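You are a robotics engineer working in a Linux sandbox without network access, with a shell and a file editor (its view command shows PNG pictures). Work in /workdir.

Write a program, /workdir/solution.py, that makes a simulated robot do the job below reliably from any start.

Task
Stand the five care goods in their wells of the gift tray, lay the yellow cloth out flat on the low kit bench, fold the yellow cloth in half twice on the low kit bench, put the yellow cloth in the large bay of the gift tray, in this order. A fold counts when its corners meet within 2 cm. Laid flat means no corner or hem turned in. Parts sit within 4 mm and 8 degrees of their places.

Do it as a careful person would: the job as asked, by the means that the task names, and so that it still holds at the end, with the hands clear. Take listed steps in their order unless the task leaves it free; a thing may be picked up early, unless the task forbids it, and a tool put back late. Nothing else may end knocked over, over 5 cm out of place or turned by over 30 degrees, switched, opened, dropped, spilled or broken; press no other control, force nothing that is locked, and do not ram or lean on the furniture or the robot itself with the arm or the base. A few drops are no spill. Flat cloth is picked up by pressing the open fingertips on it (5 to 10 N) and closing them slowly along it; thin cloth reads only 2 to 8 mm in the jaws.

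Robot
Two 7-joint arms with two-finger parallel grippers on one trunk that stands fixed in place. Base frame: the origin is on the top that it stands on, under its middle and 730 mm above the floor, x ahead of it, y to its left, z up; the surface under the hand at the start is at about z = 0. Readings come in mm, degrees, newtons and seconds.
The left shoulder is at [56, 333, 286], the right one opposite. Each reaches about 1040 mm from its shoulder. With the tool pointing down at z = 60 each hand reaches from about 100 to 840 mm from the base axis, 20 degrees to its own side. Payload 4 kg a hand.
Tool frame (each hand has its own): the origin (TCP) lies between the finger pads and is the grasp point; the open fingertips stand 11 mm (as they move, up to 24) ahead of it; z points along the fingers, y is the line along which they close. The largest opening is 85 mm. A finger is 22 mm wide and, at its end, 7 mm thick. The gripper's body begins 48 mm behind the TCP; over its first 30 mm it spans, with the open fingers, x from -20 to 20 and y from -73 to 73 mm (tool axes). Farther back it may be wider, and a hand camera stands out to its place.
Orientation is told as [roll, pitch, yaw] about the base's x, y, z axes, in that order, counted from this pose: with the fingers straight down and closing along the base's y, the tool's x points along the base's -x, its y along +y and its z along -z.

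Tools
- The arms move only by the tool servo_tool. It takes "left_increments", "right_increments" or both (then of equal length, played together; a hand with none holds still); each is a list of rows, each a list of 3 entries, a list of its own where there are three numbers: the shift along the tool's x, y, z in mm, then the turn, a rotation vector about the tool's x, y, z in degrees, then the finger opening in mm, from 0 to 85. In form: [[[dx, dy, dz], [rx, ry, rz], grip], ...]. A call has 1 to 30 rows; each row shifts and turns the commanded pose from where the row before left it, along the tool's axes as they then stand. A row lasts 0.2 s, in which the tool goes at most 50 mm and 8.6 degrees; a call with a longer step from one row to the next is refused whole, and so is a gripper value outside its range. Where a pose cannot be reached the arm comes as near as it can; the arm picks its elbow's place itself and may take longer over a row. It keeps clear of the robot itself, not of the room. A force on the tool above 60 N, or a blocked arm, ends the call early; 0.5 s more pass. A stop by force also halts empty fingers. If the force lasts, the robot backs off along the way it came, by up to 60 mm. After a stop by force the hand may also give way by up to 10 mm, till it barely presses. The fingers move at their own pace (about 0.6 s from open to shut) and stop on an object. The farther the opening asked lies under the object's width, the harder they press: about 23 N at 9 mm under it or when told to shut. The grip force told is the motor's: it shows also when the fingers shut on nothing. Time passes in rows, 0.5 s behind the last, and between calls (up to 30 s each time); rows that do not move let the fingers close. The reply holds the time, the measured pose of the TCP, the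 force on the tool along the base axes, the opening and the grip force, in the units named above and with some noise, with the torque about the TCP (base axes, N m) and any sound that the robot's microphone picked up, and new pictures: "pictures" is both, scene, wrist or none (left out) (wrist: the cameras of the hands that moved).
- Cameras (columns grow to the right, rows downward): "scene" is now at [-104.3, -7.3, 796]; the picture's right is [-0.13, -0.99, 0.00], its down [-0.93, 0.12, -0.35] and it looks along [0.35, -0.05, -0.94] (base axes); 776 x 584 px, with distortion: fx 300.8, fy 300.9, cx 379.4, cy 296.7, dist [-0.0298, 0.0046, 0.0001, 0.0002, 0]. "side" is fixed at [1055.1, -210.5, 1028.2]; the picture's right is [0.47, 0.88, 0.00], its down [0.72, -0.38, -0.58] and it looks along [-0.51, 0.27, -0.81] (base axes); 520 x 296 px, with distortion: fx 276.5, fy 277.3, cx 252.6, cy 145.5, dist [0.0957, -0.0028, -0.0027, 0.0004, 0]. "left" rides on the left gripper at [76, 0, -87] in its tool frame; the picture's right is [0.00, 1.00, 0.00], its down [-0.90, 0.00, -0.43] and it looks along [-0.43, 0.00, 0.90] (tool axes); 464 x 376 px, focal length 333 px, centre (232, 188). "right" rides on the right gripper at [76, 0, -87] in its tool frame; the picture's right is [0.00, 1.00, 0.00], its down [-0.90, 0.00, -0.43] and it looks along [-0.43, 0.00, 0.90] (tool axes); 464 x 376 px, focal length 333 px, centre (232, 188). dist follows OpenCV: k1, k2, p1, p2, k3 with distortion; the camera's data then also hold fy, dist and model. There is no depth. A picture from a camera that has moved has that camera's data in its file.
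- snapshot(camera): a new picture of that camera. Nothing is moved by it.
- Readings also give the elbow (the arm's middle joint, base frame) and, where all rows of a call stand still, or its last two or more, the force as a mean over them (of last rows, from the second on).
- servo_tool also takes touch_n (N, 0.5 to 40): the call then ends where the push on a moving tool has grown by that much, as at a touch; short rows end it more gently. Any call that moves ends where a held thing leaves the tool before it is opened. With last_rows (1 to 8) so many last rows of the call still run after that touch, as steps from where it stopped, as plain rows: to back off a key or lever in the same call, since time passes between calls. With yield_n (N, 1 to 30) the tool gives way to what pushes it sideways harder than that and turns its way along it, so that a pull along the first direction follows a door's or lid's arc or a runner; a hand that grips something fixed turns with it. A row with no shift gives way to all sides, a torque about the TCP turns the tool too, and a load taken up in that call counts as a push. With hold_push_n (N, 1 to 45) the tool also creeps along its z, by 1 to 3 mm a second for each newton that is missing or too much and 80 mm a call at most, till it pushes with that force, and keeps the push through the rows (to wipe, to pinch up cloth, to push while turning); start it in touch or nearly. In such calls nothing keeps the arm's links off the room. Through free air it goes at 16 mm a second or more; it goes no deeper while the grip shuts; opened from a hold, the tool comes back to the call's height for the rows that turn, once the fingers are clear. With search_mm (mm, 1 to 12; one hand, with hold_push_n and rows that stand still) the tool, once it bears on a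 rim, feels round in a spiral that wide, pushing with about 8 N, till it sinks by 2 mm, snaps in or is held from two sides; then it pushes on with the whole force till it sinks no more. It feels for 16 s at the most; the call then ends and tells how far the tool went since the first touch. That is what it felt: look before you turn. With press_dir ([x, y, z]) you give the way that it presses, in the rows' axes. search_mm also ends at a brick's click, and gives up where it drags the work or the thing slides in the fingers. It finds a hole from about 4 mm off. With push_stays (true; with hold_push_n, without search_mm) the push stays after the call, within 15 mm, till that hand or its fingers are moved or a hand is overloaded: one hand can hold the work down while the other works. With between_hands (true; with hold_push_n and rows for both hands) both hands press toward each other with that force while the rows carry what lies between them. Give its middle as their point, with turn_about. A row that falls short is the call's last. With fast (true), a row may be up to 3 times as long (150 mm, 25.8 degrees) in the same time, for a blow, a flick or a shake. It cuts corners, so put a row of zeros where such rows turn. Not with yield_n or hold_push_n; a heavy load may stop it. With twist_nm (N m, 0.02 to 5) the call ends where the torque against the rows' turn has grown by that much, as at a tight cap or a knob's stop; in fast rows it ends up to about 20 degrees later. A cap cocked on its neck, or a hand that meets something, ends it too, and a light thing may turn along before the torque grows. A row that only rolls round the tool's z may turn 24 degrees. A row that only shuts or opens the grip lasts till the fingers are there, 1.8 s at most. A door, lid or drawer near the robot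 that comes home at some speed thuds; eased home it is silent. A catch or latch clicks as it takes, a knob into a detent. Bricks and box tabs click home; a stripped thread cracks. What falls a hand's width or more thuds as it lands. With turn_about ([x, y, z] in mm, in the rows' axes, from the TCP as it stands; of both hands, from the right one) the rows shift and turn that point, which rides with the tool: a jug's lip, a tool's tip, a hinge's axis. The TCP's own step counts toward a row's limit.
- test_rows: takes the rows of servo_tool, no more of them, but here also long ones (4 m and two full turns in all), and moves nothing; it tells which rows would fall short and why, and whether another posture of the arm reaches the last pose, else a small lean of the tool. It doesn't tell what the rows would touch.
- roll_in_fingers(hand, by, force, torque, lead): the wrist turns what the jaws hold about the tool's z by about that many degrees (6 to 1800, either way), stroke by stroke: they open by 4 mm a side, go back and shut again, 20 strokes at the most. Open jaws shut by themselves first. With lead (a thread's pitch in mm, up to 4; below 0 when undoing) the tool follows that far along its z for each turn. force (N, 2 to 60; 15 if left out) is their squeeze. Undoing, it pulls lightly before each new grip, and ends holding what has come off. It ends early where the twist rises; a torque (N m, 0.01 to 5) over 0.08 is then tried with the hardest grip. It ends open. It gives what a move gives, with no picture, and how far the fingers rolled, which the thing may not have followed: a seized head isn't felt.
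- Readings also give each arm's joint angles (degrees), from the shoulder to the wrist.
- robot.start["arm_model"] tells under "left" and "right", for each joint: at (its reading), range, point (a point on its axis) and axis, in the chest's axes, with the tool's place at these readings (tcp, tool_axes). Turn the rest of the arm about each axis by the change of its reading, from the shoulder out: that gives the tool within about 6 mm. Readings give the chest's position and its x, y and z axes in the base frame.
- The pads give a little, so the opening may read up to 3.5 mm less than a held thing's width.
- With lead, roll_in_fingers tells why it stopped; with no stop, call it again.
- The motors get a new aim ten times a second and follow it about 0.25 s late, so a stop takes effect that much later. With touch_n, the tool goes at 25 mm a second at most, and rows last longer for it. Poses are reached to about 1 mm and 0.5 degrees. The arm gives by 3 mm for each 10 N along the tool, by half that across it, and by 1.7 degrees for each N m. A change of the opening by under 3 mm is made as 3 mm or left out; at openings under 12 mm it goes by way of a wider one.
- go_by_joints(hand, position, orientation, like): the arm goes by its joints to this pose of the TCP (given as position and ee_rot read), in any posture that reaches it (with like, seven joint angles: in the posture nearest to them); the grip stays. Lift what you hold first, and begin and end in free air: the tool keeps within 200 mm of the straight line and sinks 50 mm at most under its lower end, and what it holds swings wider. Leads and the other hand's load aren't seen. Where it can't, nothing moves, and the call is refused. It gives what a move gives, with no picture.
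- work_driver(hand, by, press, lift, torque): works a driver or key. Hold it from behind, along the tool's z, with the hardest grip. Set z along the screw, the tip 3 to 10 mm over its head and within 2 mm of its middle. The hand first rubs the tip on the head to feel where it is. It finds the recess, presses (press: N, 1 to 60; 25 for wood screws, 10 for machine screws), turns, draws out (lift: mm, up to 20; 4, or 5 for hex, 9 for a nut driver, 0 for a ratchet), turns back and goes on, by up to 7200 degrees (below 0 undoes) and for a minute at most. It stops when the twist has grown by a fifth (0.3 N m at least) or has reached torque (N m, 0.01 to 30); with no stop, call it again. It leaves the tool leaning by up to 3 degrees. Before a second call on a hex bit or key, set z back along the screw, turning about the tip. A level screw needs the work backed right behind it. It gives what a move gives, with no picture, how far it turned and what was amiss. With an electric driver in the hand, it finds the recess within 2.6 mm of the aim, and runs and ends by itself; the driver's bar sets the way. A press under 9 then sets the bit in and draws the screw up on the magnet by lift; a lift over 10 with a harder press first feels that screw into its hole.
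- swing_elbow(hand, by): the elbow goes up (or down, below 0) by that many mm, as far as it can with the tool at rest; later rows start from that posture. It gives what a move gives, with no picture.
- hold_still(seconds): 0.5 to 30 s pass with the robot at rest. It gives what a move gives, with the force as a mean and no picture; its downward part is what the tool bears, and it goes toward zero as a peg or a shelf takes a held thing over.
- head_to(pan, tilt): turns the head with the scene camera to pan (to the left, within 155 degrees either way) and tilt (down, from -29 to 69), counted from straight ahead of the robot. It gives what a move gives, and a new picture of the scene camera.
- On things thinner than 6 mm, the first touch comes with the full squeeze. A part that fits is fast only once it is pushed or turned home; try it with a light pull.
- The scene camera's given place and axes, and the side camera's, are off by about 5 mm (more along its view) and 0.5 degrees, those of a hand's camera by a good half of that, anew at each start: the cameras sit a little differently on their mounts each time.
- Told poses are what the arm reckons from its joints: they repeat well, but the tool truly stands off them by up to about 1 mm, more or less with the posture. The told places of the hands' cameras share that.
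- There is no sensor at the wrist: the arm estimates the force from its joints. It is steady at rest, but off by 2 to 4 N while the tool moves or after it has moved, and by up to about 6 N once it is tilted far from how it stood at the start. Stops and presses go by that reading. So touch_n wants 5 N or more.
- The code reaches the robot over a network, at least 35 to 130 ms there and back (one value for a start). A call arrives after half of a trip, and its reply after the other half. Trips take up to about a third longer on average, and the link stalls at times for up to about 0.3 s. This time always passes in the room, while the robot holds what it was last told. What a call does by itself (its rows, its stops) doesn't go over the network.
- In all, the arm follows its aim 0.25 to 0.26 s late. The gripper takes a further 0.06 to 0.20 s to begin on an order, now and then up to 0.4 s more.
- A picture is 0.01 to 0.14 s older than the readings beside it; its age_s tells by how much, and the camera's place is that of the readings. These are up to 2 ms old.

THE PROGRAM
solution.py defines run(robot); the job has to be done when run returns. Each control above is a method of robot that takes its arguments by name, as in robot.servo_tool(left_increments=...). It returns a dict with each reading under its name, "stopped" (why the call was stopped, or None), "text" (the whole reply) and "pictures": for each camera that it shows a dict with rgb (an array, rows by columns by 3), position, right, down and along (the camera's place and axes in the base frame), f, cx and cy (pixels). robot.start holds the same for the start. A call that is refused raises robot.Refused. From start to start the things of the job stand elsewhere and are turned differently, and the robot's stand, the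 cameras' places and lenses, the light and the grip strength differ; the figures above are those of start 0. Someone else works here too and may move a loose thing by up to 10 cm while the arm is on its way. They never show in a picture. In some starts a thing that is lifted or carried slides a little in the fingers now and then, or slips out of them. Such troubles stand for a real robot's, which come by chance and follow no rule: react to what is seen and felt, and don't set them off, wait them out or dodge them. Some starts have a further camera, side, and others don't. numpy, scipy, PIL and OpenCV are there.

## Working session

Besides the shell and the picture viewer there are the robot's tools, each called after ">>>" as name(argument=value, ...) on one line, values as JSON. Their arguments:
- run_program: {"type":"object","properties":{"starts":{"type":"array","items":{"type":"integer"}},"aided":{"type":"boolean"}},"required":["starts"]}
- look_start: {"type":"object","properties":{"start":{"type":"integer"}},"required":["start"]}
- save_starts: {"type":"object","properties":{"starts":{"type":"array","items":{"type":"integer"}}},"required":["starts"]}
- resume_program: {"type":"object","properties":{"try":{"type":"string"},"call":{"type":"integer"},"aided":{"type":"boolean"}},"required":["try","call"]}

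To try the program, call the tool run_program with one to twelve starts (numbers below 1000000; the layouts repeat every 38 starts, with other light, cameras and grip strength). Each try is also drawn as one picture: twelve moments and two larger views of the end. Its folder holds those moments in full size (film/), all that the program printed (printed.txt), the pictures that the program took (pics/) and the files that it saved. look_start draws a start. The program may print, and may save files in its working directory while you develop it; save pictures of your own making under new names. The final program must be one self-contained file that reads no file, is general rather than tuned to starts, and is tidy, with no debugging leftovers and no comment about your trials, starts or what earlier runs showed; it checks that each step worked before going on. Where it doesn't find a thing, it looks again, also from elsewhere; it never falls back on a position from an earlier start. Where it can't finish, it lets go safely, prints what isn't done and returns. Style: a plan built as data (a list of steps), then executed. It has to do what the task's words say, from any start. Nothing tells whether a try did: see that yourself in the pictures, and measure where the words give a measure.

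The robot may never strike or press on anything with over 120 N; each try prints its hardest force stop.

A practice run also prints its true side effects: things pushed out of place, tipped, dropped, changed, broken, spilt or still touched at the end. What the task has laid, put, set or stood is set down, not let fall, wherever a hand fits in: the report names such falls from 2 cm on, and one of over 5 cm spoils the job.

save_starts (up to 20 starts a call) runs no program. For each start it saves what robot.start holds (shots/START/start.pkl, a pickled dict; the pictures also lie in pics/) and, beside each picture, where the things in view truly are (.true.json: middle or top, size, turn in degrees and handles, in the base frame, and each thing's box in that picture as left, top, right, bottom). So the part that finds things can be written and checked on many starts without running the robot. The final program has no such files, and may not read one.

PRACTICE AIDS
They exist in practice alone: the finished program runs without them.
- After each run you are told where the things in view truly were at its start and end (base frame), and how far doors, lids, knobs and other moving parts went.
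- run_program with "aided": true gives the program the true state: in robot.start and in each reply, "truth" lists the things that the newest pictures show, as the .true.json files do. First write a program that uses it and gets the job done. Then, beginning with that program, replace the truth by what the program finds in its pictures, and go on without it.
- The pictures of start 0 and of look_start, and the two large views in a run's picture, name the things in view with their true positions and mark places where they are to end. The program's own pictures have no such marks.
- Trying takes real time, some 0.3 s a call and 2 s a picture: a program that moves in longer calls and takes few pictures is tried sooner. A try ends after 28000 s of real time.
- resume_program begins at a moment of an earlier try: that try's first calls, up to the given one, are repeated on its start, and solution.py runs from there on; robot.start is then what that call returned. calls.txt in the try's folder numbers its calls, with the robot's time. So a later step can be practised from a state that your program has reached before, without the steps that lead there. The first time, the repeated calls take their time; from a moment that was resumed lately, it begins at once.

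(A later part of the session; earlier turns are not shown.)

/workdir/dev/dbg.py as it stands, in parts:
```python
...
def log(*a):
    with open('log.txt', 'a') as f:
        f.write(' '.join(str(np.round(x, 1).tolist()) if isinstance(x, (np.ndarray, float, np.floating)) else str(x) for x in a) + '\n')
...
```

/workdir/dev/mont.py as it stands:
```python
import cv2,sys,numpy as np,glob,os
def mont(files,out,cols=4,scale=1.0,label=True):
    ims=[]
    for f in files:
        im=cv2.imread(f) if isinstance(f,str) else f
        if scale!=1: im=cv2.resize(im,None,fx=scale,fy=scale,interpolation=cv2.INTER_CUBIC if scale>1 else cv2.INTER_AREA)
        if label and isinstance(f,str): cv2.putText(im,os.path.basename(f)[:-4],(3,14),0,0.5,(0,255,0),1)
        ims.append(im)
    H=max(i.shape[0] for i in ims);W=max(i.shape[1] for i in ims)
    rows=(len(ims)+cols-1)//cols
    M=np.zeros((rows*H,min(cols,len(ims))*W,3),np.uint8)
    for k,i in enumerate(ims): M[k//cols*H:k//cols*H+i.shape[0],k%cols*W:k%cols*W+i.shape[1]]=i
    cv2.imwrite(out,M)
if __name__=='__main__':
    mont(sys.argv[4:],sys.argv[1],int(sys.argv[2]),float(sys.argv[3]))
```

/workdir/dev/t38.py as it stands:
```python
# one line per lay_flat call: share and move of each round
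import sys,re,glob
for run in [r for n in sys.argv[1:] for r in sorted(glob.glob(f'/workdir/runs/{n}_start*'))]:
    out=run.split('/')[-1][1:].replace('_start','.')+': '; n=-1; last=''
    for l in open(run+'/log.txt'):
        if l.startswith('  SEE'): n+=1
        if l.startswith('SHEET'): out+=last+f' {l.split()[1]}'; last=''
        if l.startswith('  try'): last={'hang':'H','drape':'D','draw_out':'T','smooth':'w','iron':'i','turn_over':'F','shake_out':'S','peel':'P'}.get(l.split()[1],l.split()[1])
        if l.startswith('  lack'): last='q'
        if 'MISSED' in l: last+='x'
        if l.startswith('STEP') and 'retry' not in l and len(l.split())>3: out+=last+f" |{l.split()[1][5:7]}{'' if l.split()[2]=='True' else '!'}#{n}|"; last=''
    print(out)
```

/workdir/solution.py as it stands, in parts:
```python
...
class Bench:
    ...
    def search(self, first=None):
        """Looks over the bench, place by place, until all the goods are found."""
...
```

```bash
cd /workdir/dev; export OMP_NUM_THREADS=1; python3 t38.py 037; cat hv.py t51.py; grep -v "^   tip\|^   pair" ../runs/037_start9/log.txt | cut -c1-190 | head -120
```

```text
37.1:  23T 26T 27H 45H 87H 95q 97q |la#6| 48 |on#7|x 44 47x 46 48 |ag!#11| 48H 92i 95q |la!#14|
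37.10:  22T 31T 46H 82H 96q 97i 96q |la#6| 49 |on#7| 25 |ag#8| 24 24 |#10|
37.16:  24T 41H 95q 97q |la#3| 49 |on#4|x 47 48 26 |ag#7|x 26 |!#8| 26P 31H 39H 42H 45H |la!#15|
37.24:  27T 39H 89H 96q 97q |la#4| 48 |on#5| 24 |ag#6| 24 24 |#8|
37.28:  28T 82H 96q 97q |la#3| 49 |on#4| 24 |ag#5| 24 24 |#7|
37.29:  28T 83Hx 83H 63H 92q 94q 97q |la#6| 49 |on#7|x 48 48 25 |ag#10| 24 24 |#12|
37.31:  29T 38H 81H 81H 83H 96q 97q |la#6| 49 |on#7| 26 |ag!#8| 25P 34H 49H 87H |la!#12|
37.33:  29T 54H 94q 97q |la#4| 49 |on#5| 25 |ag#6| 25 25 |#8|
37.35:  29T 50H 95q 97q |la#3| 48 |on#4| 24 |ag#5| 24 24 |#7|
37.4:  24T 62H 88H 97q 98q |la#4| 49 |on#5| 25 |ag#6| 24 24 |#8|
37.5:  33T 81H 95i 93q 95q 95q |la#5| 49 |on#6| 25 |ag#7| 24 24 |#9|
37.9:  29T 68H 92i 29Hx 28H 29H 58H 81P 30H 80H 91i 32H 53H 61H |la!#16|
from sv import *
def panel(run,i,half=225,step=1.2):
    d=sheets(run)[i]; sh=mk(d); im,px=ortho(sh.views,sh.middle,half=half,step=step)
    ch=Chart(sh.middle,half,0,step); h=sample(sh.height.astype('f4'),sh.chart.pixel(ch.points))
    hm=cv2.applyColorMap(np.clip((h+3)*10,0,255).astype('u1'),cv2.COLORMAP_TURBO); hm[sample(sh.mask,sh.chart.pixel(ch.points))==0]=0
    hm=np.ascontiguousarray(hm[::-1,::-1])
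    if d['truth']:
        for k,c in enumerate(d['truth']['own_corners']): cv2.circle(im,px(np.array(c)),2,(255,0,0),1)
    cv2.polylines(hm,[np.array([px(c) for c in sh.corners])],True,(255,255,255),1)
    cv2.putText(im,f"{run.split('start')[1]}.{i}",(2,12),0,.45,(0,120,0),1)
    return im,hm
if __name__=='__main__':
    half=float(sys.argv[2]); P=[panel(f'{sys.argv[1]}_start{a.split(".")[0]}',int(a.split(".")[1]),half,half/160) for a in sys.argv[3:]]
    mont([p[0] for p in P]+[p[1] for p in P],'a.png',len(P))
# corner zooms: t51.py RUN s.i.k ...  (k = own corner index); ortho + height
from sv import *
ims=[];hs=[]
for a in sys.argv[2:]:
    s,i,k=a.split('.'); d=sheets(f'{sys.argv[1]}_start{s}')[int(i)]; sh=mk(d); c=np.array(d['truth']['own_corners'][int(k)])
    q=sh.corners[np.linalg.norm(sh.corners-c[:2],axis=1).argmin()]; mid=q+25*unit(sh.middle-q)
    im,px=ortho(sh.views[1:2],mid,half=60,step=.6); g=im.astype('f4'); im=np.clip(g+1.5*(g-cv2.GaussianBlur(g,(0,0),12)),0,255).astype('u1')
    ch=Chart(mid,60,0,.6); h=sample(sh.height.astype('f4'),sh.chart.pixel(ch.points))
    hm=cv2.applyColorMap(np.clip((h+3)*10,0,255).astype('u1'),cv2.COLORMAP_TURBO); hm[sample(sh.mask,sh.chart.pixel(ch.points))==0]=0
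    hm=np.ascontiguousarray(hm[::-1,::-1])
    for m in (im,hm): cv2.circle(m,px(c),3,(255,0,0),1)
    cv2.polylines(hm,[np.array([px(c) for c in sh.corners])],True,(255,255,255),1)
    cv2.putText(im,f"{a} z{c[2]:.0f}",(2,12),0,.45,(0,120,0),1); ims.append(im); hs.append(hm)
n=min(9,len(ims)); out=[]
for j in range(0,len(ims),n):
    pad=[0*ims[0]]*(n-len(ims[j:j+n])); out+=ims[j:j+n]+pad+hs[j:j+n]+pad
mont(out,'a.png',n)
V 0
tray [321.9, 371.5, -0.2] 45.1 0.9 [1.5, 0.4, -0.1, 0.3, 0.2, -0.1]
  SEE [676.2, 325.6]
SHEET 29 [675.1, 323.5] ([[760, 417, 2], [637, 401, 1], [556, 279, 13], [743, 306, 1]], 0.32)
 misfit [159.7, 34.2, 16.9] [31.0, 25.7, 25.2, 43.6] 0
  try draw_out 13
 HOLD 1 [[725.0, 286.0], [545.0, 92.0], [409.0, -46.0], [316.0, -127.0], [269.0, -151.0]]
  plan tow left [-36.6, -140.1]
  towed t62/142 |l [270, -153, 25] [0, 0, 40] F[2, 3, 7] w22.4 g0 
  SEE [383.7, -54.9]
SHEET 68 [385.1, -89.5] ([[539, -181, 1], [492, 44, 1], [320, 32, 2], [266, -183, 1]], 0.71)
 misfit [80.9, 30.8, 20.6] [31.9, 18.9, 1.6, 2.7] 0
  try hang 178
  plan 0 None
  try hang 24
  plan 175.1 [['left', 'right'], 184, 105, 90.0, 60]
 HOLD 1 [[294.0, -187.0], [482.0, -172.0]]
  plan ['left', 'right'] 184 105 90.0
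  up t97/254 |l [369, 52, 328] [0, 0, 15] F[0, 1, 0] w2.3 g4 |r [421, -141, 329] [0, 0, -165] F[1, 3, 2] w2.3 g3 
  laid t105/301 |l [257, 10, 30] [0, 0, 15] F[0, 0, 0] w2.3 g5 |r [303, -164, 29] [0, 0, -165] F[1, 2, 1] w2.3 g3 
  SEE [395.0, -45.0]
SHEET 92 [351.2, -28.5] ([[274, -223, 1], [531, -93, 1], [415, 168, 1], [211, 31, 1]], 0.94)
 misfit [21.4, 23.1, 17.9] [9.8, 7.0, 3.3, 2.0] 0
  try iron 0
 HOLD 1 [[243.0, 21.0], [397.0, -50.0]]
  plan wipe 10.2
  grazed t146/515 |l [186, 47, 26] [0, 0, -114] F[3, 0, 3] w0.0 g18 |r [396, -49, 25] [0, 0, 156] F[-3, 1, 18] w0.0 g16 
  wiped t150/539 |l [186, 47, 26] [0, 0, -114] F[2, 0, 8] w0.0 g17 |r [396, -49, 25] [0, 0, 156] F[-3, 1, 18] w0.0 g16 
PARK by joints
  -> [-52.7, 15.0, -14.7, 105.6, 4.3, 59.9, 6.3]
  SEE [351.2, -28.5]
  SEE [384.8, -278.4]
SHEET 29 [360.0, -362.1] ([[243, -392, 1], [392, -382, 1], [368, -209, 1], [322, -356, 17]], 0.33)
 misfit [186.2, 14.5, 31.5] [8.4, 18.4, 29.6, 8.9] 1
  try hang 141
  plan 0 None
  try hang 22
  plan 0 None
  try hang 17
  plan 0 None
  try hang 15
  plan 0 None
  try hang 13
  plan 0 None
  try hang 11
  plan 0 None
  try hang 6
  plan 0 None
  try hang 4
  plan 414.5 [['right', 'left'], 76, 60, -90.0, 60]
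 HOLD 1 [[357.0, -456.0], [408.0, -255.0]]
  plan ['right', 'left'] 76 60 -90.0
  MISSED t191/622 |r [356, -456, 68] [0, 0, 120] F[1, 2, 0] w1.6 g21 |l [409, -254, 64] [-1, 0, -148] F[1, 1, 0] w0.0 g10 
  SEE [360.0, -362.1]
SHEET 28 [366.7, -353.7] ([[254, -428, 1], [394, -377, 1], [360, -198, 1], [316, -361, 11]], 0.33)
 misfit [198.1, 13.2, 27.7] [10.6, 23.7, 36.2, 3.8] 2
  try hang 181
  plan 0 None
  try hang 31
  plan 0 None
  try hang 28
  plan 0 None
  try hang 27
  plan 0 None
  try hang 27
  plan 0 None
  try hang 10
  plan 0 None
  try hang 8
  plan 462.1 [['right', 'left'], 100, 150, -90.0, 60]
 HOLD 1 [[423.0, -383.0], [400.0, -250.0]]
  plan ['right', 'left'] 100 150 -90.0
  up t229/757 |r [482, -94, 329] [0, 0, -120] F[-12, 11, 0] w8.5 g21 |l [308, 6, 329] [0, 0, 60] F[12, -8, 2] w6.0 g21 
  laid t238/794 |r [535, 14, 32] [0, 0, -120] F[3, 2, 7] w1.6 g21 |l [377, 104, 29] [0, 0, 60] F[0, 0, 0] w0.0 g17 
  SEE [395.0, -45.0]
  SEE [480.7, -82.2]
SHEET 29 [479.2, -82.1] ([[489, -176, 1], [379, -141, 14], [415, -137, 11], [552, -47, 13]], 0.32)
 misfit [190.3, 38.3, 18.6] [17.0, 16.0, 32.5, 31.2] 3
  try hang 5
  plan 0 None
  try hang 4
  plan 323.3 [['right', 'left'], 69, 15, -90.0, 60]
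 HOLD 1 [[512.0, -140.0], [551.0, -35.0]]
  plan ['right', 'left'] 69 15 -90.0
  up t297/919 |r [293, -72, 329] [0, 0, 105] F[3, 1, 2] w2.9 g5 |l [498, -18, 328] [0, 0, -75] F[-1, 1, 0] w2.0 g6 
  laid t305/957 |r [331, -185, 28] [0, 0, 105] F[2, 0, 2] w2.9 g5 |l [519, -136, 29] [0, 0, -75] F[0, 2, 1] w2.0 g6 
  SEE [395.0, -45.0]
SHEET 58 [370.0, -102.5] ([[477, 25, 6], [219, -78, 16], [278, -149, 4], [510, -162, 1]], 0.61)
 misfit [93.9, 18.0, 30.0] [2.8, 13.1, 25.1, 7.9] 4
  try hang 82
  plan 0 None
  try hang 27
  plan 478.5 [['right', 'left'], 201, 150, -90.0, 60]
 HOLD 1 [[434.0, 17.0], [256.0, -51.0]]
  plan ['right', 'left'] 201 150 -90.0
  up t348/1068 |r [482, -94, 330] [0, 0, -120] F[-4, 3, 3] w2.0 g21 |l [307, 7, 330] [0, 0, 60] F[6, -2, -1] w1.6 g20 stopped in row 4 (left hand): the force on the tool changed 
  laid t356/1109 |r [540, 8, 28] [1, 0, -120] F[2, 2, 3] w2.0 g21 |l [371, 106, 30] [0, 0, 60] F[0, 2, 6] w1.6 g21 
  SEE [395.0, -45.0]
SHEET 81 [414.4, -48.1] ([[599, 11, 1], [419, 122, 1], [221, -54, 1], [440, -230, 12]], 0.85)
 misfit [51.1, 11.8, 20.1] [13.1, 6.6, 4.5, 5.6] 5
  try peel 319
  plan 413.4 [['left'], 165, 255, 0.0, 60]
 HOLD 1 [[243.0, -62.0]]
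  plan ['left'] 165 255 0.0
  up t403/1224 |l [459, 191, 442] [0, 0, 75] F[0, 0, 0] w1.6 g21 
  laid t409/1256 |l [346, -223, 30] [0, 0, 75] F[1, 2, 3] w1.6 g21 
  SEE [395.0, -45.0]
SHEET 30 [403.6, -44.6] ([[456, 121, 1], [398, 56, 3], [358, -205, 1], [403, -48, 1]], 0.34)
 misfit [117.5, 32.2, 16.5] [28.7, 20.5, 11.9, 20.1] 6
  try hang 11
  plan 239.0 [['left', 'right'], 91, 105, 90.0, 60]
 HOLD 1 [[363.0, 11.0], [365.0, -174.0]]
  plan ['left', 'right'] 91 105 90.0
  up t448/1359 |l [368, 57, 329] [0, 0, 15] F[0, 2, -1] w2.3 g6 |r [422, -147, 329] [0, 0, -165] F[2, 1, 2] w2.0 g5 
  laid t457/1393 |l [255, 16, 29] [0, 0, 15] F[0, 1, 1] w2.3 g6 |r [304, -169, 29] [0, 0, -165] F[2, 1, 2] w2.0 g4 
  SEE [395.0, -45.0]
SHEET 80 [364.7, -46.4] ([[447, 123, 1], [240, 50, 1], [312, -217, 1], [513, -156, 11]], 0.83)
 misfit [44.9, 11.5, 8.2] [5.9, 16.2, 4.4, 5.5] 7
  try hang 222
  plan 0 None
```

```bash
cd /workdir/runs/037_start9; awk '$2 ~ /^t1[3-7][0-9]$/' trace.txt | cut -c1-260; cd /workdir/dev; export OMP_NUM_THREADS=1; python3 t51.py 037 1.6.1 1.6.3 5.5.1 5.5.3 33.4.1 33.4.3 4.4.1 4.4.3 35.3.1
```

```text
41 t134 |r [398,-51,47] [0,0,155] F[0,2,1] w0.0 q[21,42,-27,107,30,38,-91]   
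42 t135 |l [244,22,38] [0,0,-114] F[0,1,2] w0.0 q[56,34,-4,122,6,24,-130] |r [396,-50,38] [0,0,156] F[2,0,0] w0.0 q[21,43,-28,107,31,38,-92]   
43 t136 |r [396,-49,25] [0,0,156] F[0,2,3] w0.0 q[22,44,-26,107,32,36,-93] ['touch_n']  stopped in row 6 (right hand): the force on the tool changed by as much as was asked; the 
44 t138 |r [397,-49,25] [0,0,156] F[-3,1,18] w0.0 q[22,44,-26,107,32,35,-93] ['hold_push_n', 'push_stays']  
45 t140 |l [244,21,25] [0,0,-114] F[1,2,1] w0.0 q[56,36,-4,123,6,22,-130] ['touch_n']  stopped in row 6 (left hand): the force on the tool changed by as much as was asked; the c
46 t142 |l [244,21,25] [0,0,-114] F[0,3,6] w0.0 q[56,36,-4,123,6,22,-130] ['hold_push_n']  
47 t146 |l [186,47,26] [0,0,-114] F[3,0,3] w0.0 q[65,33,-2,132,4,15,-135]   
48 t150 |l [186,47,26] [0,0,-114] F[2,0,8] w0.0 q[64,33,-2,132,4,14,-135] ['hold_push_n']  
49 t152 |l [185,48,133] [0,0,-114] F[1,1,1] w0.0 q[63,16,-3,126,1,38,-133] |r [396,-49,127] [0,0,156] F[-1,1,2] w0.0 q[17,34,-34,102,24,51,-86]   
50 t154 |r [366,-272,173] [0,-1,152] F[1,1,2] w86.1 q[-22,15,-38,121,12,48,-50]   stopped in row 8 (left hand): the arm was blocked; the commanded pose is now the measured 
51 t155 |r [365,-272,220] [0,-1,153] F[1,1,0] w85.2 q[-24,10,-39,116,6,57,-45]   
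52 t161 |l [372,17,306] [0,10,-116] F[0,0,0] w85.2 q[54,22,4,81,8,82,-116]  ['left'] 
53 t165 |l [384,-67,306] [0,10,129] F[2,2,-1] w85.2 q[36,23,-22,81,10,68,-8]  ['left'] 
54 t168 |l [303,-42,307] [0,11,14] F[0,0,0] w85.2 q[19,30,-52,79,13,83,97]  ['left'] 
55 t172 |l [421,-249,178] [0,31,38] F[0,1,1] w85.2 q[35,67,-44,33,9,86,87]  ['left'] 
56 t175 |l [382,-275,311] [0,20,119] F[2,0,-1] w85.2 q[54,40,-18,53,14,68,-8]  ['left'] 
57 t178 |l [340,-293,179] [0,30,-161] F[1,1,-1] w85.2 q[82,63,13,33,19,87,-96]  ['left'] 
```

View /workdir/dev/a.png

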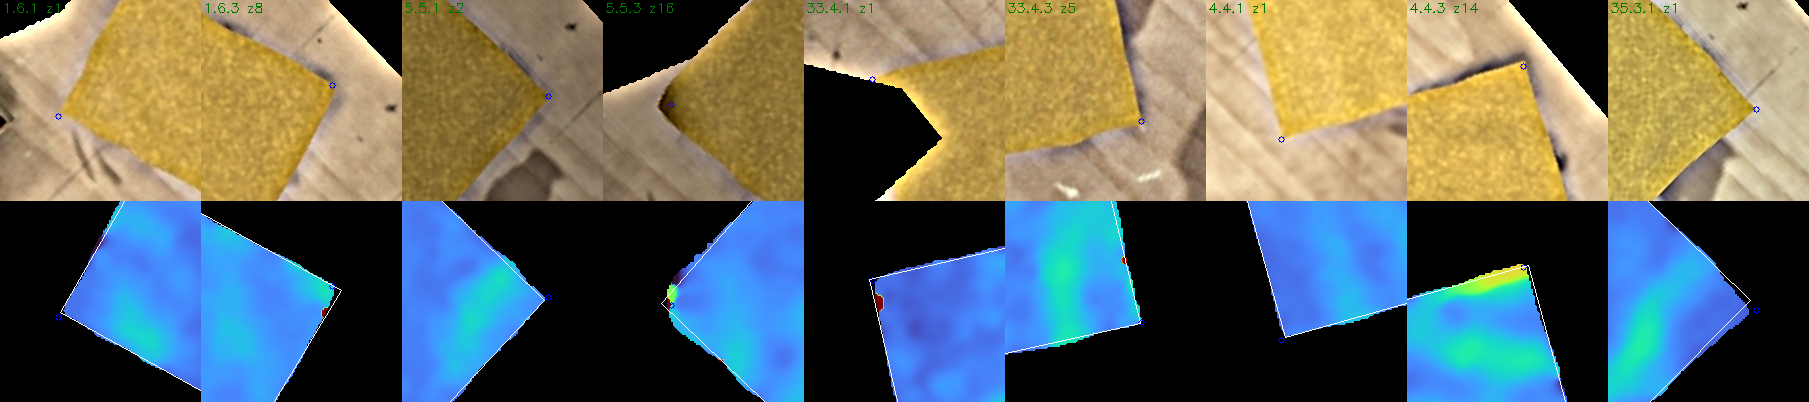

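```bash
cd /workdir/dev; export OMP_NUM_THREADS=1; for s in 1 5 33 4 16 35; do echo == $s; grep -n "SHEET\|STEP\|  plan \[\|MISSED\|^> " ../runs/037_start$s/log.txt | cut -c1-170 | awk '/STEP lay_flat True/{f=1} {if(f)print; else last=$0; if(/SHEET/&&!f)sh=$0; if(f&&!p){print sh;p=1}}' | head -16; done; python3 hv.py 037 190 1.6 1.7 5.5 5.6 33.4 33.5
```

```text
== 1
175:STEP lay_flat True 279.2 98
168:SHEET 97 [411.4, -33.3] ([[610, 27, 4], [353, 168, 1], [217, -83, 1], [468, -230, 8]], 0.99)
181:  plan ['left', 'right'] 61 165 -90.0
189:SHEET 48 [405.9, -37.2] ([[246, -56, 1], [246, -69, 1], [526, -139, 1], [521, -109, 1]], 0.51)
191:STEP fold_once True 324.7 114
194:  plan ['right', 'left'] 75 90 -90
195:> part [[263,-48,1],[266,-58,2],[516,-120,1],[512,-89,1]] 0.4 [22.8, 2.3]
196:> shut [[262,-48,1],[265,-57,2],[512,-123,1],[512,-89,1]] 0.4 [2.1, 2.3]
197:  MISSED t379/1187 |r [390, -95, 29] [0, -3, 74] F[-1, 0, 0] w2.1 g33 |l [423, 26, 41] [0, -3, -106] F[1, -1, -1] w2.3 g33 
203:SHEET 44 [405.6, -31.2] ([[253, -44, 1], [255, -53, 2], [518, -125, 1], [515, -91, 1]], 0.47)
212:SHEET 47 [408.0, -27.1] ([[250, -46, 1], [247, -53, 2], [528, -128, 1], [529, -95, 1]], 0.51)
214:STEP fold_again retry
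215:STEP fold_once True
218:  plan ['right', 'left'] 76 90 -90
219:> part [[262,-53,1],[262,-62,2],[511,-120,1],[514,-85,1]] 0.4 [19.6, 3.9]
220:> shut [[262,-53,1],[263,-62,2],[511,-119,1],[514,-85,1]] 0.4 [2.1, 3.9]
== 5
107:STEP lay_flat True 215.0 74
100:SHEET 95 [406.3, -48.8] ([[196, -54, 2], [413, -252, 2], [615, -38, 1], [396, 145, 16]], 0.96)
113:  plan ['left', 'right'] 46 165 -90.0
121:SHEET 49 [398.2, -37.6] ([[526, -146, 2], [520, -142, 1], [234, -68, 1], [251, -63, 18]], 0.52)
123:STEP fold_once True 263.8 90
126:  plan ['right', 'left'] 77 90 -90
127:> part [[515,-136,2],[510,-134,1],[248,-65,1],[266,-61,18]] 0.5 [21.6, 2.4]
128:> shut [[512,-138,2],[509,-135,1],[252,-70,1],[269,-66,18]] 0.4 [3.2, 2.4]
129:> z40 [[498,-137,2],[496,-133,1],[269,-83,1],[287,-78,18]] 0.4 [2.8, 2.4]
131:> up [[407,-122,36],[403,-120,33],[394,-121,30],[378,-115,47]] 0.1 [2.8, 2.4]
133:> laid [[338,-125,1],[332,-121,2],[329,-126,3],[347,-116,20]] 0.2 [3.2, 2.4]
139:SHEET 25 [403.0, -50.6] ([[337, -125, 1], [331, -121, 2], [329, -126, 3], [347, -116, 20]], 0.27)
141:STEP fold_again True 332.1 119
148:  plan ['left'] 2 45 0.0
156:SHEET 24 [301.8, 395.8] ([[308, 293, 7], [301, 293, 7], [302, 291, 8], [303, 308, 26]], 0.27)
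168:SHEET 24 [301.9, 396.9] ([[309, 295, 7], [301, 294, 7], [303, 292, 8], [304, 315, 18]], 0.27)
== 33
93:STEP lay_flat True 179.3 54
86:SHEET 97 [389.7, -69.2] ([[566, -180, 1], [499, 104, 1], [214, 39, 1], [280, -245, 5]], 1.0)
99:  plan ['left', 'right'] 193 165 -90.0
107:SHEET 49 [395.9, -34.6] ([[522, -142, 2], [505, -124, 1], [231, -59, 1], [239, -65, 6]], 0.51)
109:STEP fold_once True 228.8 70
112:  plan ['right', 'left'] 75 90 -90
113:> part [[513,-134,1],[497,-116,1],[248,-59,1],[255,-65,6]] 0.4 [21.6, 2.3]
114:> shut [[509,-137,1],[496,-117,1],[251,-64,1],[258,-70,7]] 0.4 [3.2, 2.3]
115:> z40 [[493,-136,1],[481,-116,1],[265,-73,1],[272,-78,6]] 0.4 [3.2, 2.3]
117:> up [[403,-124,37],[391,-106,44],[385,-121,31],[382,-124,41]] 0.1 [3.2, 2.3]
119:> laid [[340,-125,1],[347,-103,3],[331,-124,1],[340,-125,12]] 0.2 [3.2, 2.3]
125:SHEET 25 [405.8, -51.9] ([[340, -125, 1], [347, -103, 3], [331, -124, 1], [340, -125, 11]], 0.26)
127:STEP fold_again True 291.1 99
134:  plan ['left'] 2 45 0.0
142:SHEET 25 [300.2, 400.6] ([[302, 298, 7], [295, 319, 9], [294, 297, 8], [297, 301, 18]], 0.26)
154:SHEET 25 [300.4, 401.8] ([[303, 300, 7], [296, 321, 9], [295, 299, 8], [298, 302, 18]], 0.27)
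== 4
116:STEP lay_flat True 202.0 69
109:SHEET 98 [378.9, -41.7] ([[484, 141, 1], [197, 63, 1], [276, -222, 1], [557, -142, 14]], 1.0)
122:  plan ['left', 'right'] 105 165 -90.0
130:SHEET 49 [398.7, -36.2] ([[234, -66, 1], [237, -69, 3], [521, -145, 1], [518, -142, 1]], 0.52)
132:STEP fold_once True 249.7 85
135:  plan ['right', 'left'] 75 90 -90
136:> part [[249,-60,1],[256,-64,3],[508,-134,1],[506,-134,1]] 0.5 [18.7, 2.4]
137:> shut [[253,-66,1],[267,-77,3],[492,-142,1],[492,-141,1]] 0.4 [3.1, 2.4]
138:> z40 [[268,-76,1],[282,-86,3],[476,-142,2],[477,-140,1]] 0.4 [3.1, 2.4]
140:> up [[388,-125,34],[376,-130,54],[402,-133,52],[393,-124,48]] 0.1 [3.1, 2.4]
142:> laid [[334,-130,1],[349,-133,5],[357,-135,1],[351,-130,2]] 0.3 [3.1, 2.4]
148:SHEET 25 [406.9, -53.5] ([[334, -129, 1], [348, -133, 5], [357, -136, 1], [351, -130, 2]], 0.27)
150:STEP fold_again True 316.9 114
157:  plan ['left'] 6 45 0.0
165:SHEET 24 [297.6, 398.3] ([[290, 293, 8], [296, 297, 11], [299, 298, 8], [293, 301, 8]], 0.26)
177:SHEET 24 [298.1, 399.1] ([[291, 294, 8], [297, 298, 11], [300, 299, 7], [294, 302, 8]], 0.27)
== 16
78:STEP lay_flat True 158.3 51
71:SHEET 97 [407.4, -56.8] ([[461, 144, 5], [208, -2, 1], [352, -258, 1], [606, -109, 1]], 0.99)
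84:  plan ['left', 'right'] 120 165 -90.0
92:SHEET 49 [400.1, -34.7] ([[236, -62, 1], [240, -66, 2], [522, -144, 1], [518, -141, 1]], 0.51)
94:STEP fold_once True 203.7 67
97:  plan ['right', 'left'] 76 90 -90
98:> part [[249,-59,1],[257,-61,3],[507,-135,1],[505,-134,1]] 0.5 [21.6, 1.6]
99:> shut [[249,-59,1],[257,-61,3],[498,-140,1],[496,-139,1]] 0.4 [8.8, 1.6]
100:  MISSED t256/727 |r [386, -92, 29] [0, -3, 75] F[-1, 0, -1] w8.8 g30 |l [416, 29, 43] [0, -3, -105] F[2, 1, 1] w1.6 g31 
106:SHEET 47 [392.3, -33.2] ([[233, -66, 1], [241, -68, 3], [505, -146, 1], [502, -144, 1]], 0.5)
115:SHEET 48 [393.9, -34.2] ([[230, -65, 1], [237, -66, 2], [513, -146, 1], [509, -145, 1]], 0.52)
117:STEP fold_again retry
118:STEP fold_once True
121:  plan ['right', 'left'] 74 90 -90
122:> part [[244,-63,1],[251,-65,3],[501,-138,1],[498,-138,1]] 0.4 [22.1, 1.9]
123:> shut [[245,-63,1],[257,-69,3],[489,-146,1],[486,-144,1]] 0.4 [6.7, 1.9]
== 35
94:STEP lay_flat True 148.0 50
87:SHEET 97 [395.3, -61.6] ([[187, -67, 1], [393, -272, 1], [602, -64, 1], [393, 141, 12]], 0.98)
100:  plan ['left', 'right'] 46 165 -90.0
108:SHEET 48 [398.9, -37.3] ([[527, -145, 2], [521, -142, 1], [238, -67, 1], [243, -67, 13]], 0.51)
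110:STEP fold_once True 201.6 66
113:  plan ['right', 'left'] 77 90 -90
114:> part [[518,-129,2],[512,-128,1],[256,-60,1],[264,-61,13]] 0.4 [20.3, 2.4]
115:> shut [[518,-129,2],[512,-128,1],[256,-60,1],[264,-61,13]] 0.4 [4.9, 2.4]
116:> z40 [[506,-127,2],[501,-127,1],[267,-68,1],[274,-69,13]] 0.4 [4.9, 2.4]
118:> up [[407,-111,33],[398,-110,29],[391,-111,29],[379,-108,38]] 0.1 [4.9, 2.4]
120:> laid [[335,-111,1],[327,-106,1],[323,-110,1],[329,-109,14]] 0.2 [4.9, 2.4]
126:SHEET 24 [401.5, -41.3] ([[335, -111, 1], [327, -106, 1], [323, -110, 1], [329, -108, 15]], 0.26)
128:STEP fold_again True 274.9 95
135:  plan ['left'] -3 45 0.0
143:SHEET 24 [302.8, 400.1] ([[309, 298, 7], [303, 298, 7], [306, 296, 8], [300, 304, 19]], 0.26)
153:SHEET 24 [303.1, 400.7] ([[309, 299, 7], [304, 299, 7], [307, 297, 8], [301, 304, 19]], 0.26)
```

View /workdir/dev/a.png

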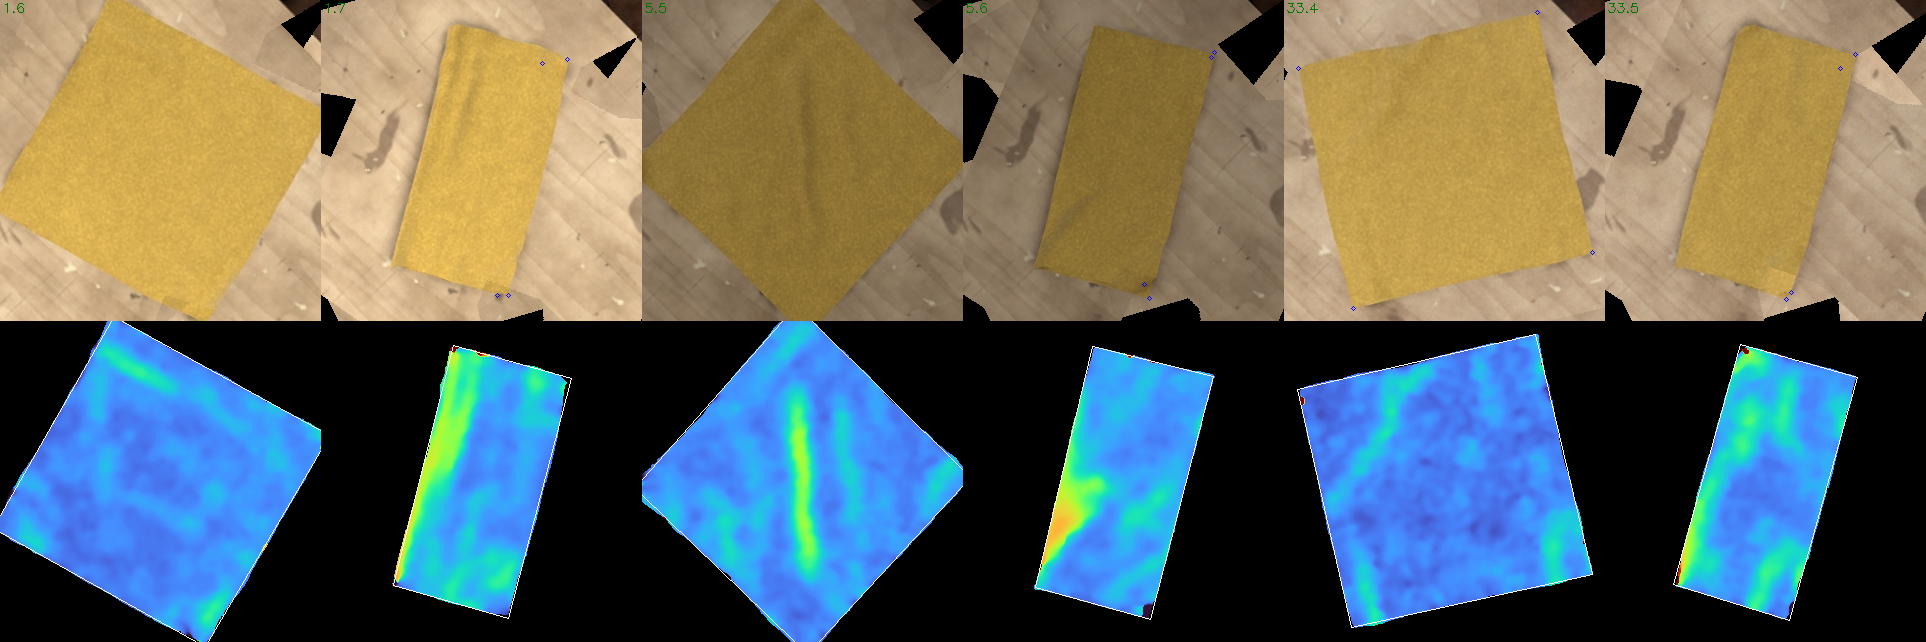

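```bash
cd /workdir/dev; export OMP_NUM_THREADS=1; cat > t55.py <<'E'
import sys,glob,re,ast,numpy as np
for run in sys.argv[1:]:
    print('==',run)
    for d in sorted(glob.glob(f'../runs/{run}_start*'),key=lambda d:int(d.split('start')[1])):
        out=[];C=None
        for l in open(d+'/log.txt'):
            m=re.search(r'\((\[\[.*\]\]), [\d.]+\)',l)
            if l.startswith('SHEET') and m: C=np.array(ast.literal_eval(m.group(1)))
            if 'MISSED' in l: out.append('x')
            m=re.match(r'STEP (\w+) (True|False) ([\d.]+)',l)
            if m and C is not None:
                D=np.sort(np.linalg.norm(C[:,None]-C,axis=-1),axis=1); n=m.group(1); bad='' if m.group(2)=='True' else '!'
                if n=='lay_flat': out.append(f"L{float(m.group(3)):.0f}(z{C[1,2]},{C[3,2]}){bad}")
                elif n=='fold_once': out.append(f"A{D[:,1].max():.0f}{bad}")
                else: out.append(f"{'B' if n=='fold_again' else 'P'}{D[:,3].max():.0f}{bad}")
        print(d.split('start')[1],*out)
E
python3 t55.py 028 029 030 031 037
```

```text
== 028
0 L129(z1,5) A8 B11 P11
4 L254(z1,6) A10 B23 P22
5 L143(z1,11) A15 B49!
7 L147(z1,3) A7 B28 P54
14 L108(z1,3) A8 B8 P8!
17 L154(z2,4) A5 B9 P8
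22 L153(z1,1) A5 B11 P9
25 L152(z1,2) A3 B122!
27 L155(z1,2) A3 B10 P27
30 L151(z2,3) A3 B12 P10
36 L150(z1,2) A5 B12 P8
37 L150(z1,2) A6 B11 P8
== 029
13 L204(z1,2) A9 L361(z1,4) A8 B12! x L867(z5,1) A9
15 L190(z1,6) A7 x B256! L375(z1,1) A7 x B258! L1072(z1,3)!
16 L183(z3,1) A7 x B262! L736(z1,10) A10! L862(z1,9) A9
18 L157(z1,5) A5 B11 P11 x L1115(z1,3)!
19 L151(z1,2) A7 x L868(z17,1)!
21 L161(z1,7) A8 B15 L954(z1,1)
23 L182(z3,1) A6 B11 x x L993(z18,2)!
24 L752(z8,1)!
26 L157(z1,5) A12 L308(z1,2) A7 x B294! x x L1208(z14,12)!
28 L195(z1,2) A4 x B274! L898(z1,1)!
29 L149(z1,2) A5 B11 L784(z1,1)!
31 L371(z1,2) A15! L557(z3,1) A9 B18! x L1368(z1,5)!
== 030
2 x L404(z1,17) A9 B23! L685(z1,14)!
3 L153(z2,2) A6 B11 P11 x L708(z1,1)!
6 L208(z1,10) A10 B17 P15 x x L668(z4,1)!
9 L155(z1,11) A7 B14! x L698(z1,1)!
10 L350(z2,2) A4 B9 P6 L704(z1,1)!
11 L184(z1,2) A5 B10 P8 L644(z1,1)!
20 L176(z2,6) A5 B13 P25 L736(z2,11)!
24 L347(z3,3) A10 B14 P13 L702(z2,1)!
32 L178(z1,1) A6 B12 P6 L673(z1,4)!
33 L159(z1,2) A7 x x B98! L681(z10,1)!
34 L150(z1,2) A11 x x B106! L653(z1,1)!
35 x L596(z23,1)!
== 031
1 L479(z1,4)!
2 L180(z1,2) A6 B10 P9 L760(z1,7)!
4 L203(z1,14) A15 B22 P23 L733(z1,1)!
5 x L514(z1,15)!
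7 L151(z1,2) A4 x B110! L490(z1,2)
9 L507(z1,5)!
20 L182(z1,7) A8 x x B20! L721(z1,2)!
24 x L350(z1,8) A13 x B18 P22 x L810(z1,11)!
25 L149(z1,2) A6 x x B96! L668(z1,1)!
33 L157(z1,3) A9 x x x B298! L527(z1,4)
34 L151(z1,3) A6 x B28 P10 x L745(z1,3)!
35 L152(z1,10) A10 B13 P13 L738(z1,7)!
== 037
1 L279(z1,8) A30 x x B289! L651(z1,10)!
4 L202(z1,14) A5 B24 P10
5 L215(z2,16) A25 B27 P25
9 x L736(z7,1)!
10 L278(z1,7) A9 B13 P8
16 L158(z1,1) A6 x B57 x P58! L675(z9,1)!
24 L205(z1,3) A8 B10 P10
28 L157(z1,2) A4 B11 P12
29 x L277(z3,2) A6 x B11 P18
31 L308(z2,4) A9 B26! L649(z1,3)!
33 L179(z1,5) A25 B26 P22
35 L148(z1,12) A13 B16 P15
```

```bash
cd /workdir/dev; export OMP_NUM_THREADS=1; cat t45.py t46.py t54.py; python3 t54.py 037; ls ../runs/037_start4/pics | tr '\n' ' ' | cut -c1-1500
```

```text
# t45.py RUN starts: first 'part' and 'shut' picture of the right hand
import sys,glob,re,cv2,numpy as np
from mont import mont
rows=[]
for s in sys.argv[2:]:
    P=sorted(glob.glob(f'/workdir/runs/{sys.argv[1]}_start{s}/pics/*_right.png'))[1:3]
    for k,p in enumerate(P):
        im=cv2.imread(p)[150:290,122:342]
        im=cv2.resize(im,None,fx=1.8,fy=1.8,interpolation=cv2.INTER_CUBIC); g=im.astype('f4'); im=np.clip(g+1.2*(g-cv2.GaussianBlur(g,(0,0),6)),0,255).astype('u1'); cv2.putText(im,f'{s}.{k}',(2,14),0,.5,(0,0,255),1); rows.append(im)
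mont(rows,'a.png',4)
# t46.py RUN starts: the crease hand when the loose hand has shut
import sys,glob,re,cv2,numpy as np
from mont import mont
rows=[]
for s in sys.argv[2:]:
    p=sorted(glob.glob(f'/workdir/runs/{sys.argv[1]}_start{s}/pics/*_right.png'))[2].replace('right','left')
    im=cv2.imread(p)[140:300,112:352]
    im=cv2.resize(im,None,fx=1.6,fy=1.6,interpolation=cv2.INTER_CUBIC); g=im.astype('f4'); im=np.clip(g+1.2*(g-cv2.GaussianBlur(g,(0,0),6)),0,255).astype('u1'); cv2.putText(im,f'{s}',(2,14),0,.5,(0,0,255),1); rows.append(im)
mont(rows,'a.png',4)
from sv import *
def one(run):
    out=[]
    T=open(f'/workdir/runs/{run}/log.txt').read(); i=T.find('STEP fold_once True')
    if i<0: return out
    n=T[:i].count('  SEE')-1; d=sheets(run)[n]; sh=mk(d); C=np.array(d['truth']['own_corners'])
    if not .45<sh.share<.52: return out
    M=middles_of(sh.corners); k=np.linalg.norm(M-C[:,:2].mean(0),axis=1).argmin(); loose,crease=M[k],M[k-2]; line=unit(crease-loose); u=-left_of(line)
    if np.linalg.norm(loose-crease)>170: return out
    x=(C[:,:2]-loose)@u; pos=np.flatnonzero(x>0); neg=np.flatnonzero(x<0)
    tp,bp=pos[np.argsort(-C[pos,2])]; tn,bn=neg[np.argsort(-C[neg,2])]
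    L=np.linalg.norm(sh.corners[k]-sh.corners[k-1]); Lc=np.linalg.norm(sh.corners[k-2]-sh.corners[k-3])
    skew=(loose-crease)@unit(sh.corners[k-2]-sh.corners[k-3]); skew*=np.sign(u@(sh.corners[k-2]-sh.corners[k-3]))
    pl=re.findall(r"  plan \[.*\] (\S+) (\S+) (\S+)",T[:i])[-1]
    return [(run,pl[1:],'top+',tp,'top %.1f bot %.1f L %.1f Lc %.1f skew %.1f'%((x[tp]+x[tn])/2,(x[bp]+x[bn])/2,L,Lc,skew))]
if __name__=='__main__':
    from multiprocessing import Pool
    runs=[r.split('/')[-1] for n in sys.argv[1:] for r in sorted(glob.glob(f'/workdir/runs/{n}_start*'))]
    for r in Pool(2).map(one,runs):
        for x in r: print(*x)
037_start1 ('165', '-90.0') top+ 2 top -2.4 bot -7.1 L 293.9 Lc 294.4 skew -4.1
037_start10 ('165', '-90.0') top+ 2 top 0.3 bot -2.4 L 296.7 Lc 295.8 skew -1.6
037_start16 ('165', '-90.0') top+ 2 top 0.4 bot -4.3 L 295.7 Lc 295.2 skew -1.0
037_start24 ('165', '-90.0') top+ 2 top 4.3 bot -2.3 L 296.2 Lc 298.1 skew 0.0
037_start28 ('165', '-90.0') top+ 0 top -1.3 bot -0.7 L 292.0 Lc 298.3 skew -3.0
037_start29 ('165', '-90.0') top+ 3 top 1.1 bot 2.8 L 292.9 Lc 297.5 skew -0.2
037_start31 ('165', '-90.0') top+ 2 top -0.1 bot -2.8 L 297.3 Lc 295.0 skew -4.5
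037_start33 ('165', '-90.0') top+ 0 top 4.7 bot -10.7 L 299.9 Lc 295.6 skew -2.4
037_start35 ('165', '-90.0') top+ 0 top 2.7 bot -3.0 L 296.2 Lc 298.0 skew 2.1
037_start4 ('165', '-90.0') top+ 2 top 0.2 bot -3.5 L 295.1 Lc 297.4 skew -1.9
037_start5 ('165', '-90.0') top+ 0 top 8.5 bot -2.5 L 298.1 Lc 294.9 skew -3.1
000_left.json 000_left.png 000_right.json 000_right.png 000_scene.json 000_scene.png 000_side.json 000_side.png 002_left.json 002_left.png 004_left.json 004_left.png 005_left.json 005_left.png 007_left.json 007_left.png 008_left.json 008_left.png 010_left.json 010_left.png 013_left.json 013_left.png 014_left.json 014_left.png 016_left.json 016_left.png 025_left.json 025_left.png 026_left.json 026_left.png 028_left.json 028_left.png 052_left.json 052_left.png 053_left.json 053_left.png 055_left.json 055_left.png 078_left.json 078_left.png 079_left.json 079_left.png 081_left.json 081_left.png 091_left.json 091_left.png 092_left.json 092_left.png 093_left.json 093_left.png 111_left.json 111_left.png 112_left.json 112_left.png 113_left.json 113_left.png 129_left.json 129_left.png 129_right.json 129_right.png 131_left.json 131_left.png 131_right.json 131_right.png 134_left.json 134_left.png 134_right.json 134_right.png 136_left.json 136_left.png 136_right.json 136_right.png 138_left.json 138_left.png 138_right.json 138_right.png 144_left.json 144_left.png 145_left.json 145_left.png 146_left.json 146_left.png 161_left.json 161_left.png 162_left.json 162_left.png 163_left.json 163_left.png 175_left.json 175_left.png 176_left.json 176_left.png 177_left.json 177_left.png 
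```

```bash
cd /workdir/dev; export OMP_NUM_THREADS=1; cat > t56.py <<'E'
# t56.py RUN starts: part / shut / z40 / up pictures of the loose (right) hand and the up picture of the left
import sys,glob,re,cv2,numpy as np
from mont import mont
rows=[]
for s in sys.argv[2:]:
    P=sorted(glob.glob(f'/workdir/runs/{sys.argv[1]}_start{s}/pics/*_right.png'))[1:6]
    P=(P+P[-1:]*5)[:5]
    for k,p in enumerate(P):
        im=cv2.imread(p)[140:330,112:352]
        im=cv2.resize(im,None,fx=1.5,fy=1.5,interpolation=cv2.INTER_CUBIC); g=im.astype('f4'); im=np.clip(g+1.2*(g-cv2.GaussianBlur(g,(0,0),6)),0,255).astype('u1'); cv2.putText(im,f'{s}.{k}',(2,14),0,.5,(0,0,255),1); rows.append(im)
mont(rows,'a.png',5)
E
python3 t56.py 037 28 4 16 29 31
```

```text
(no output)
```

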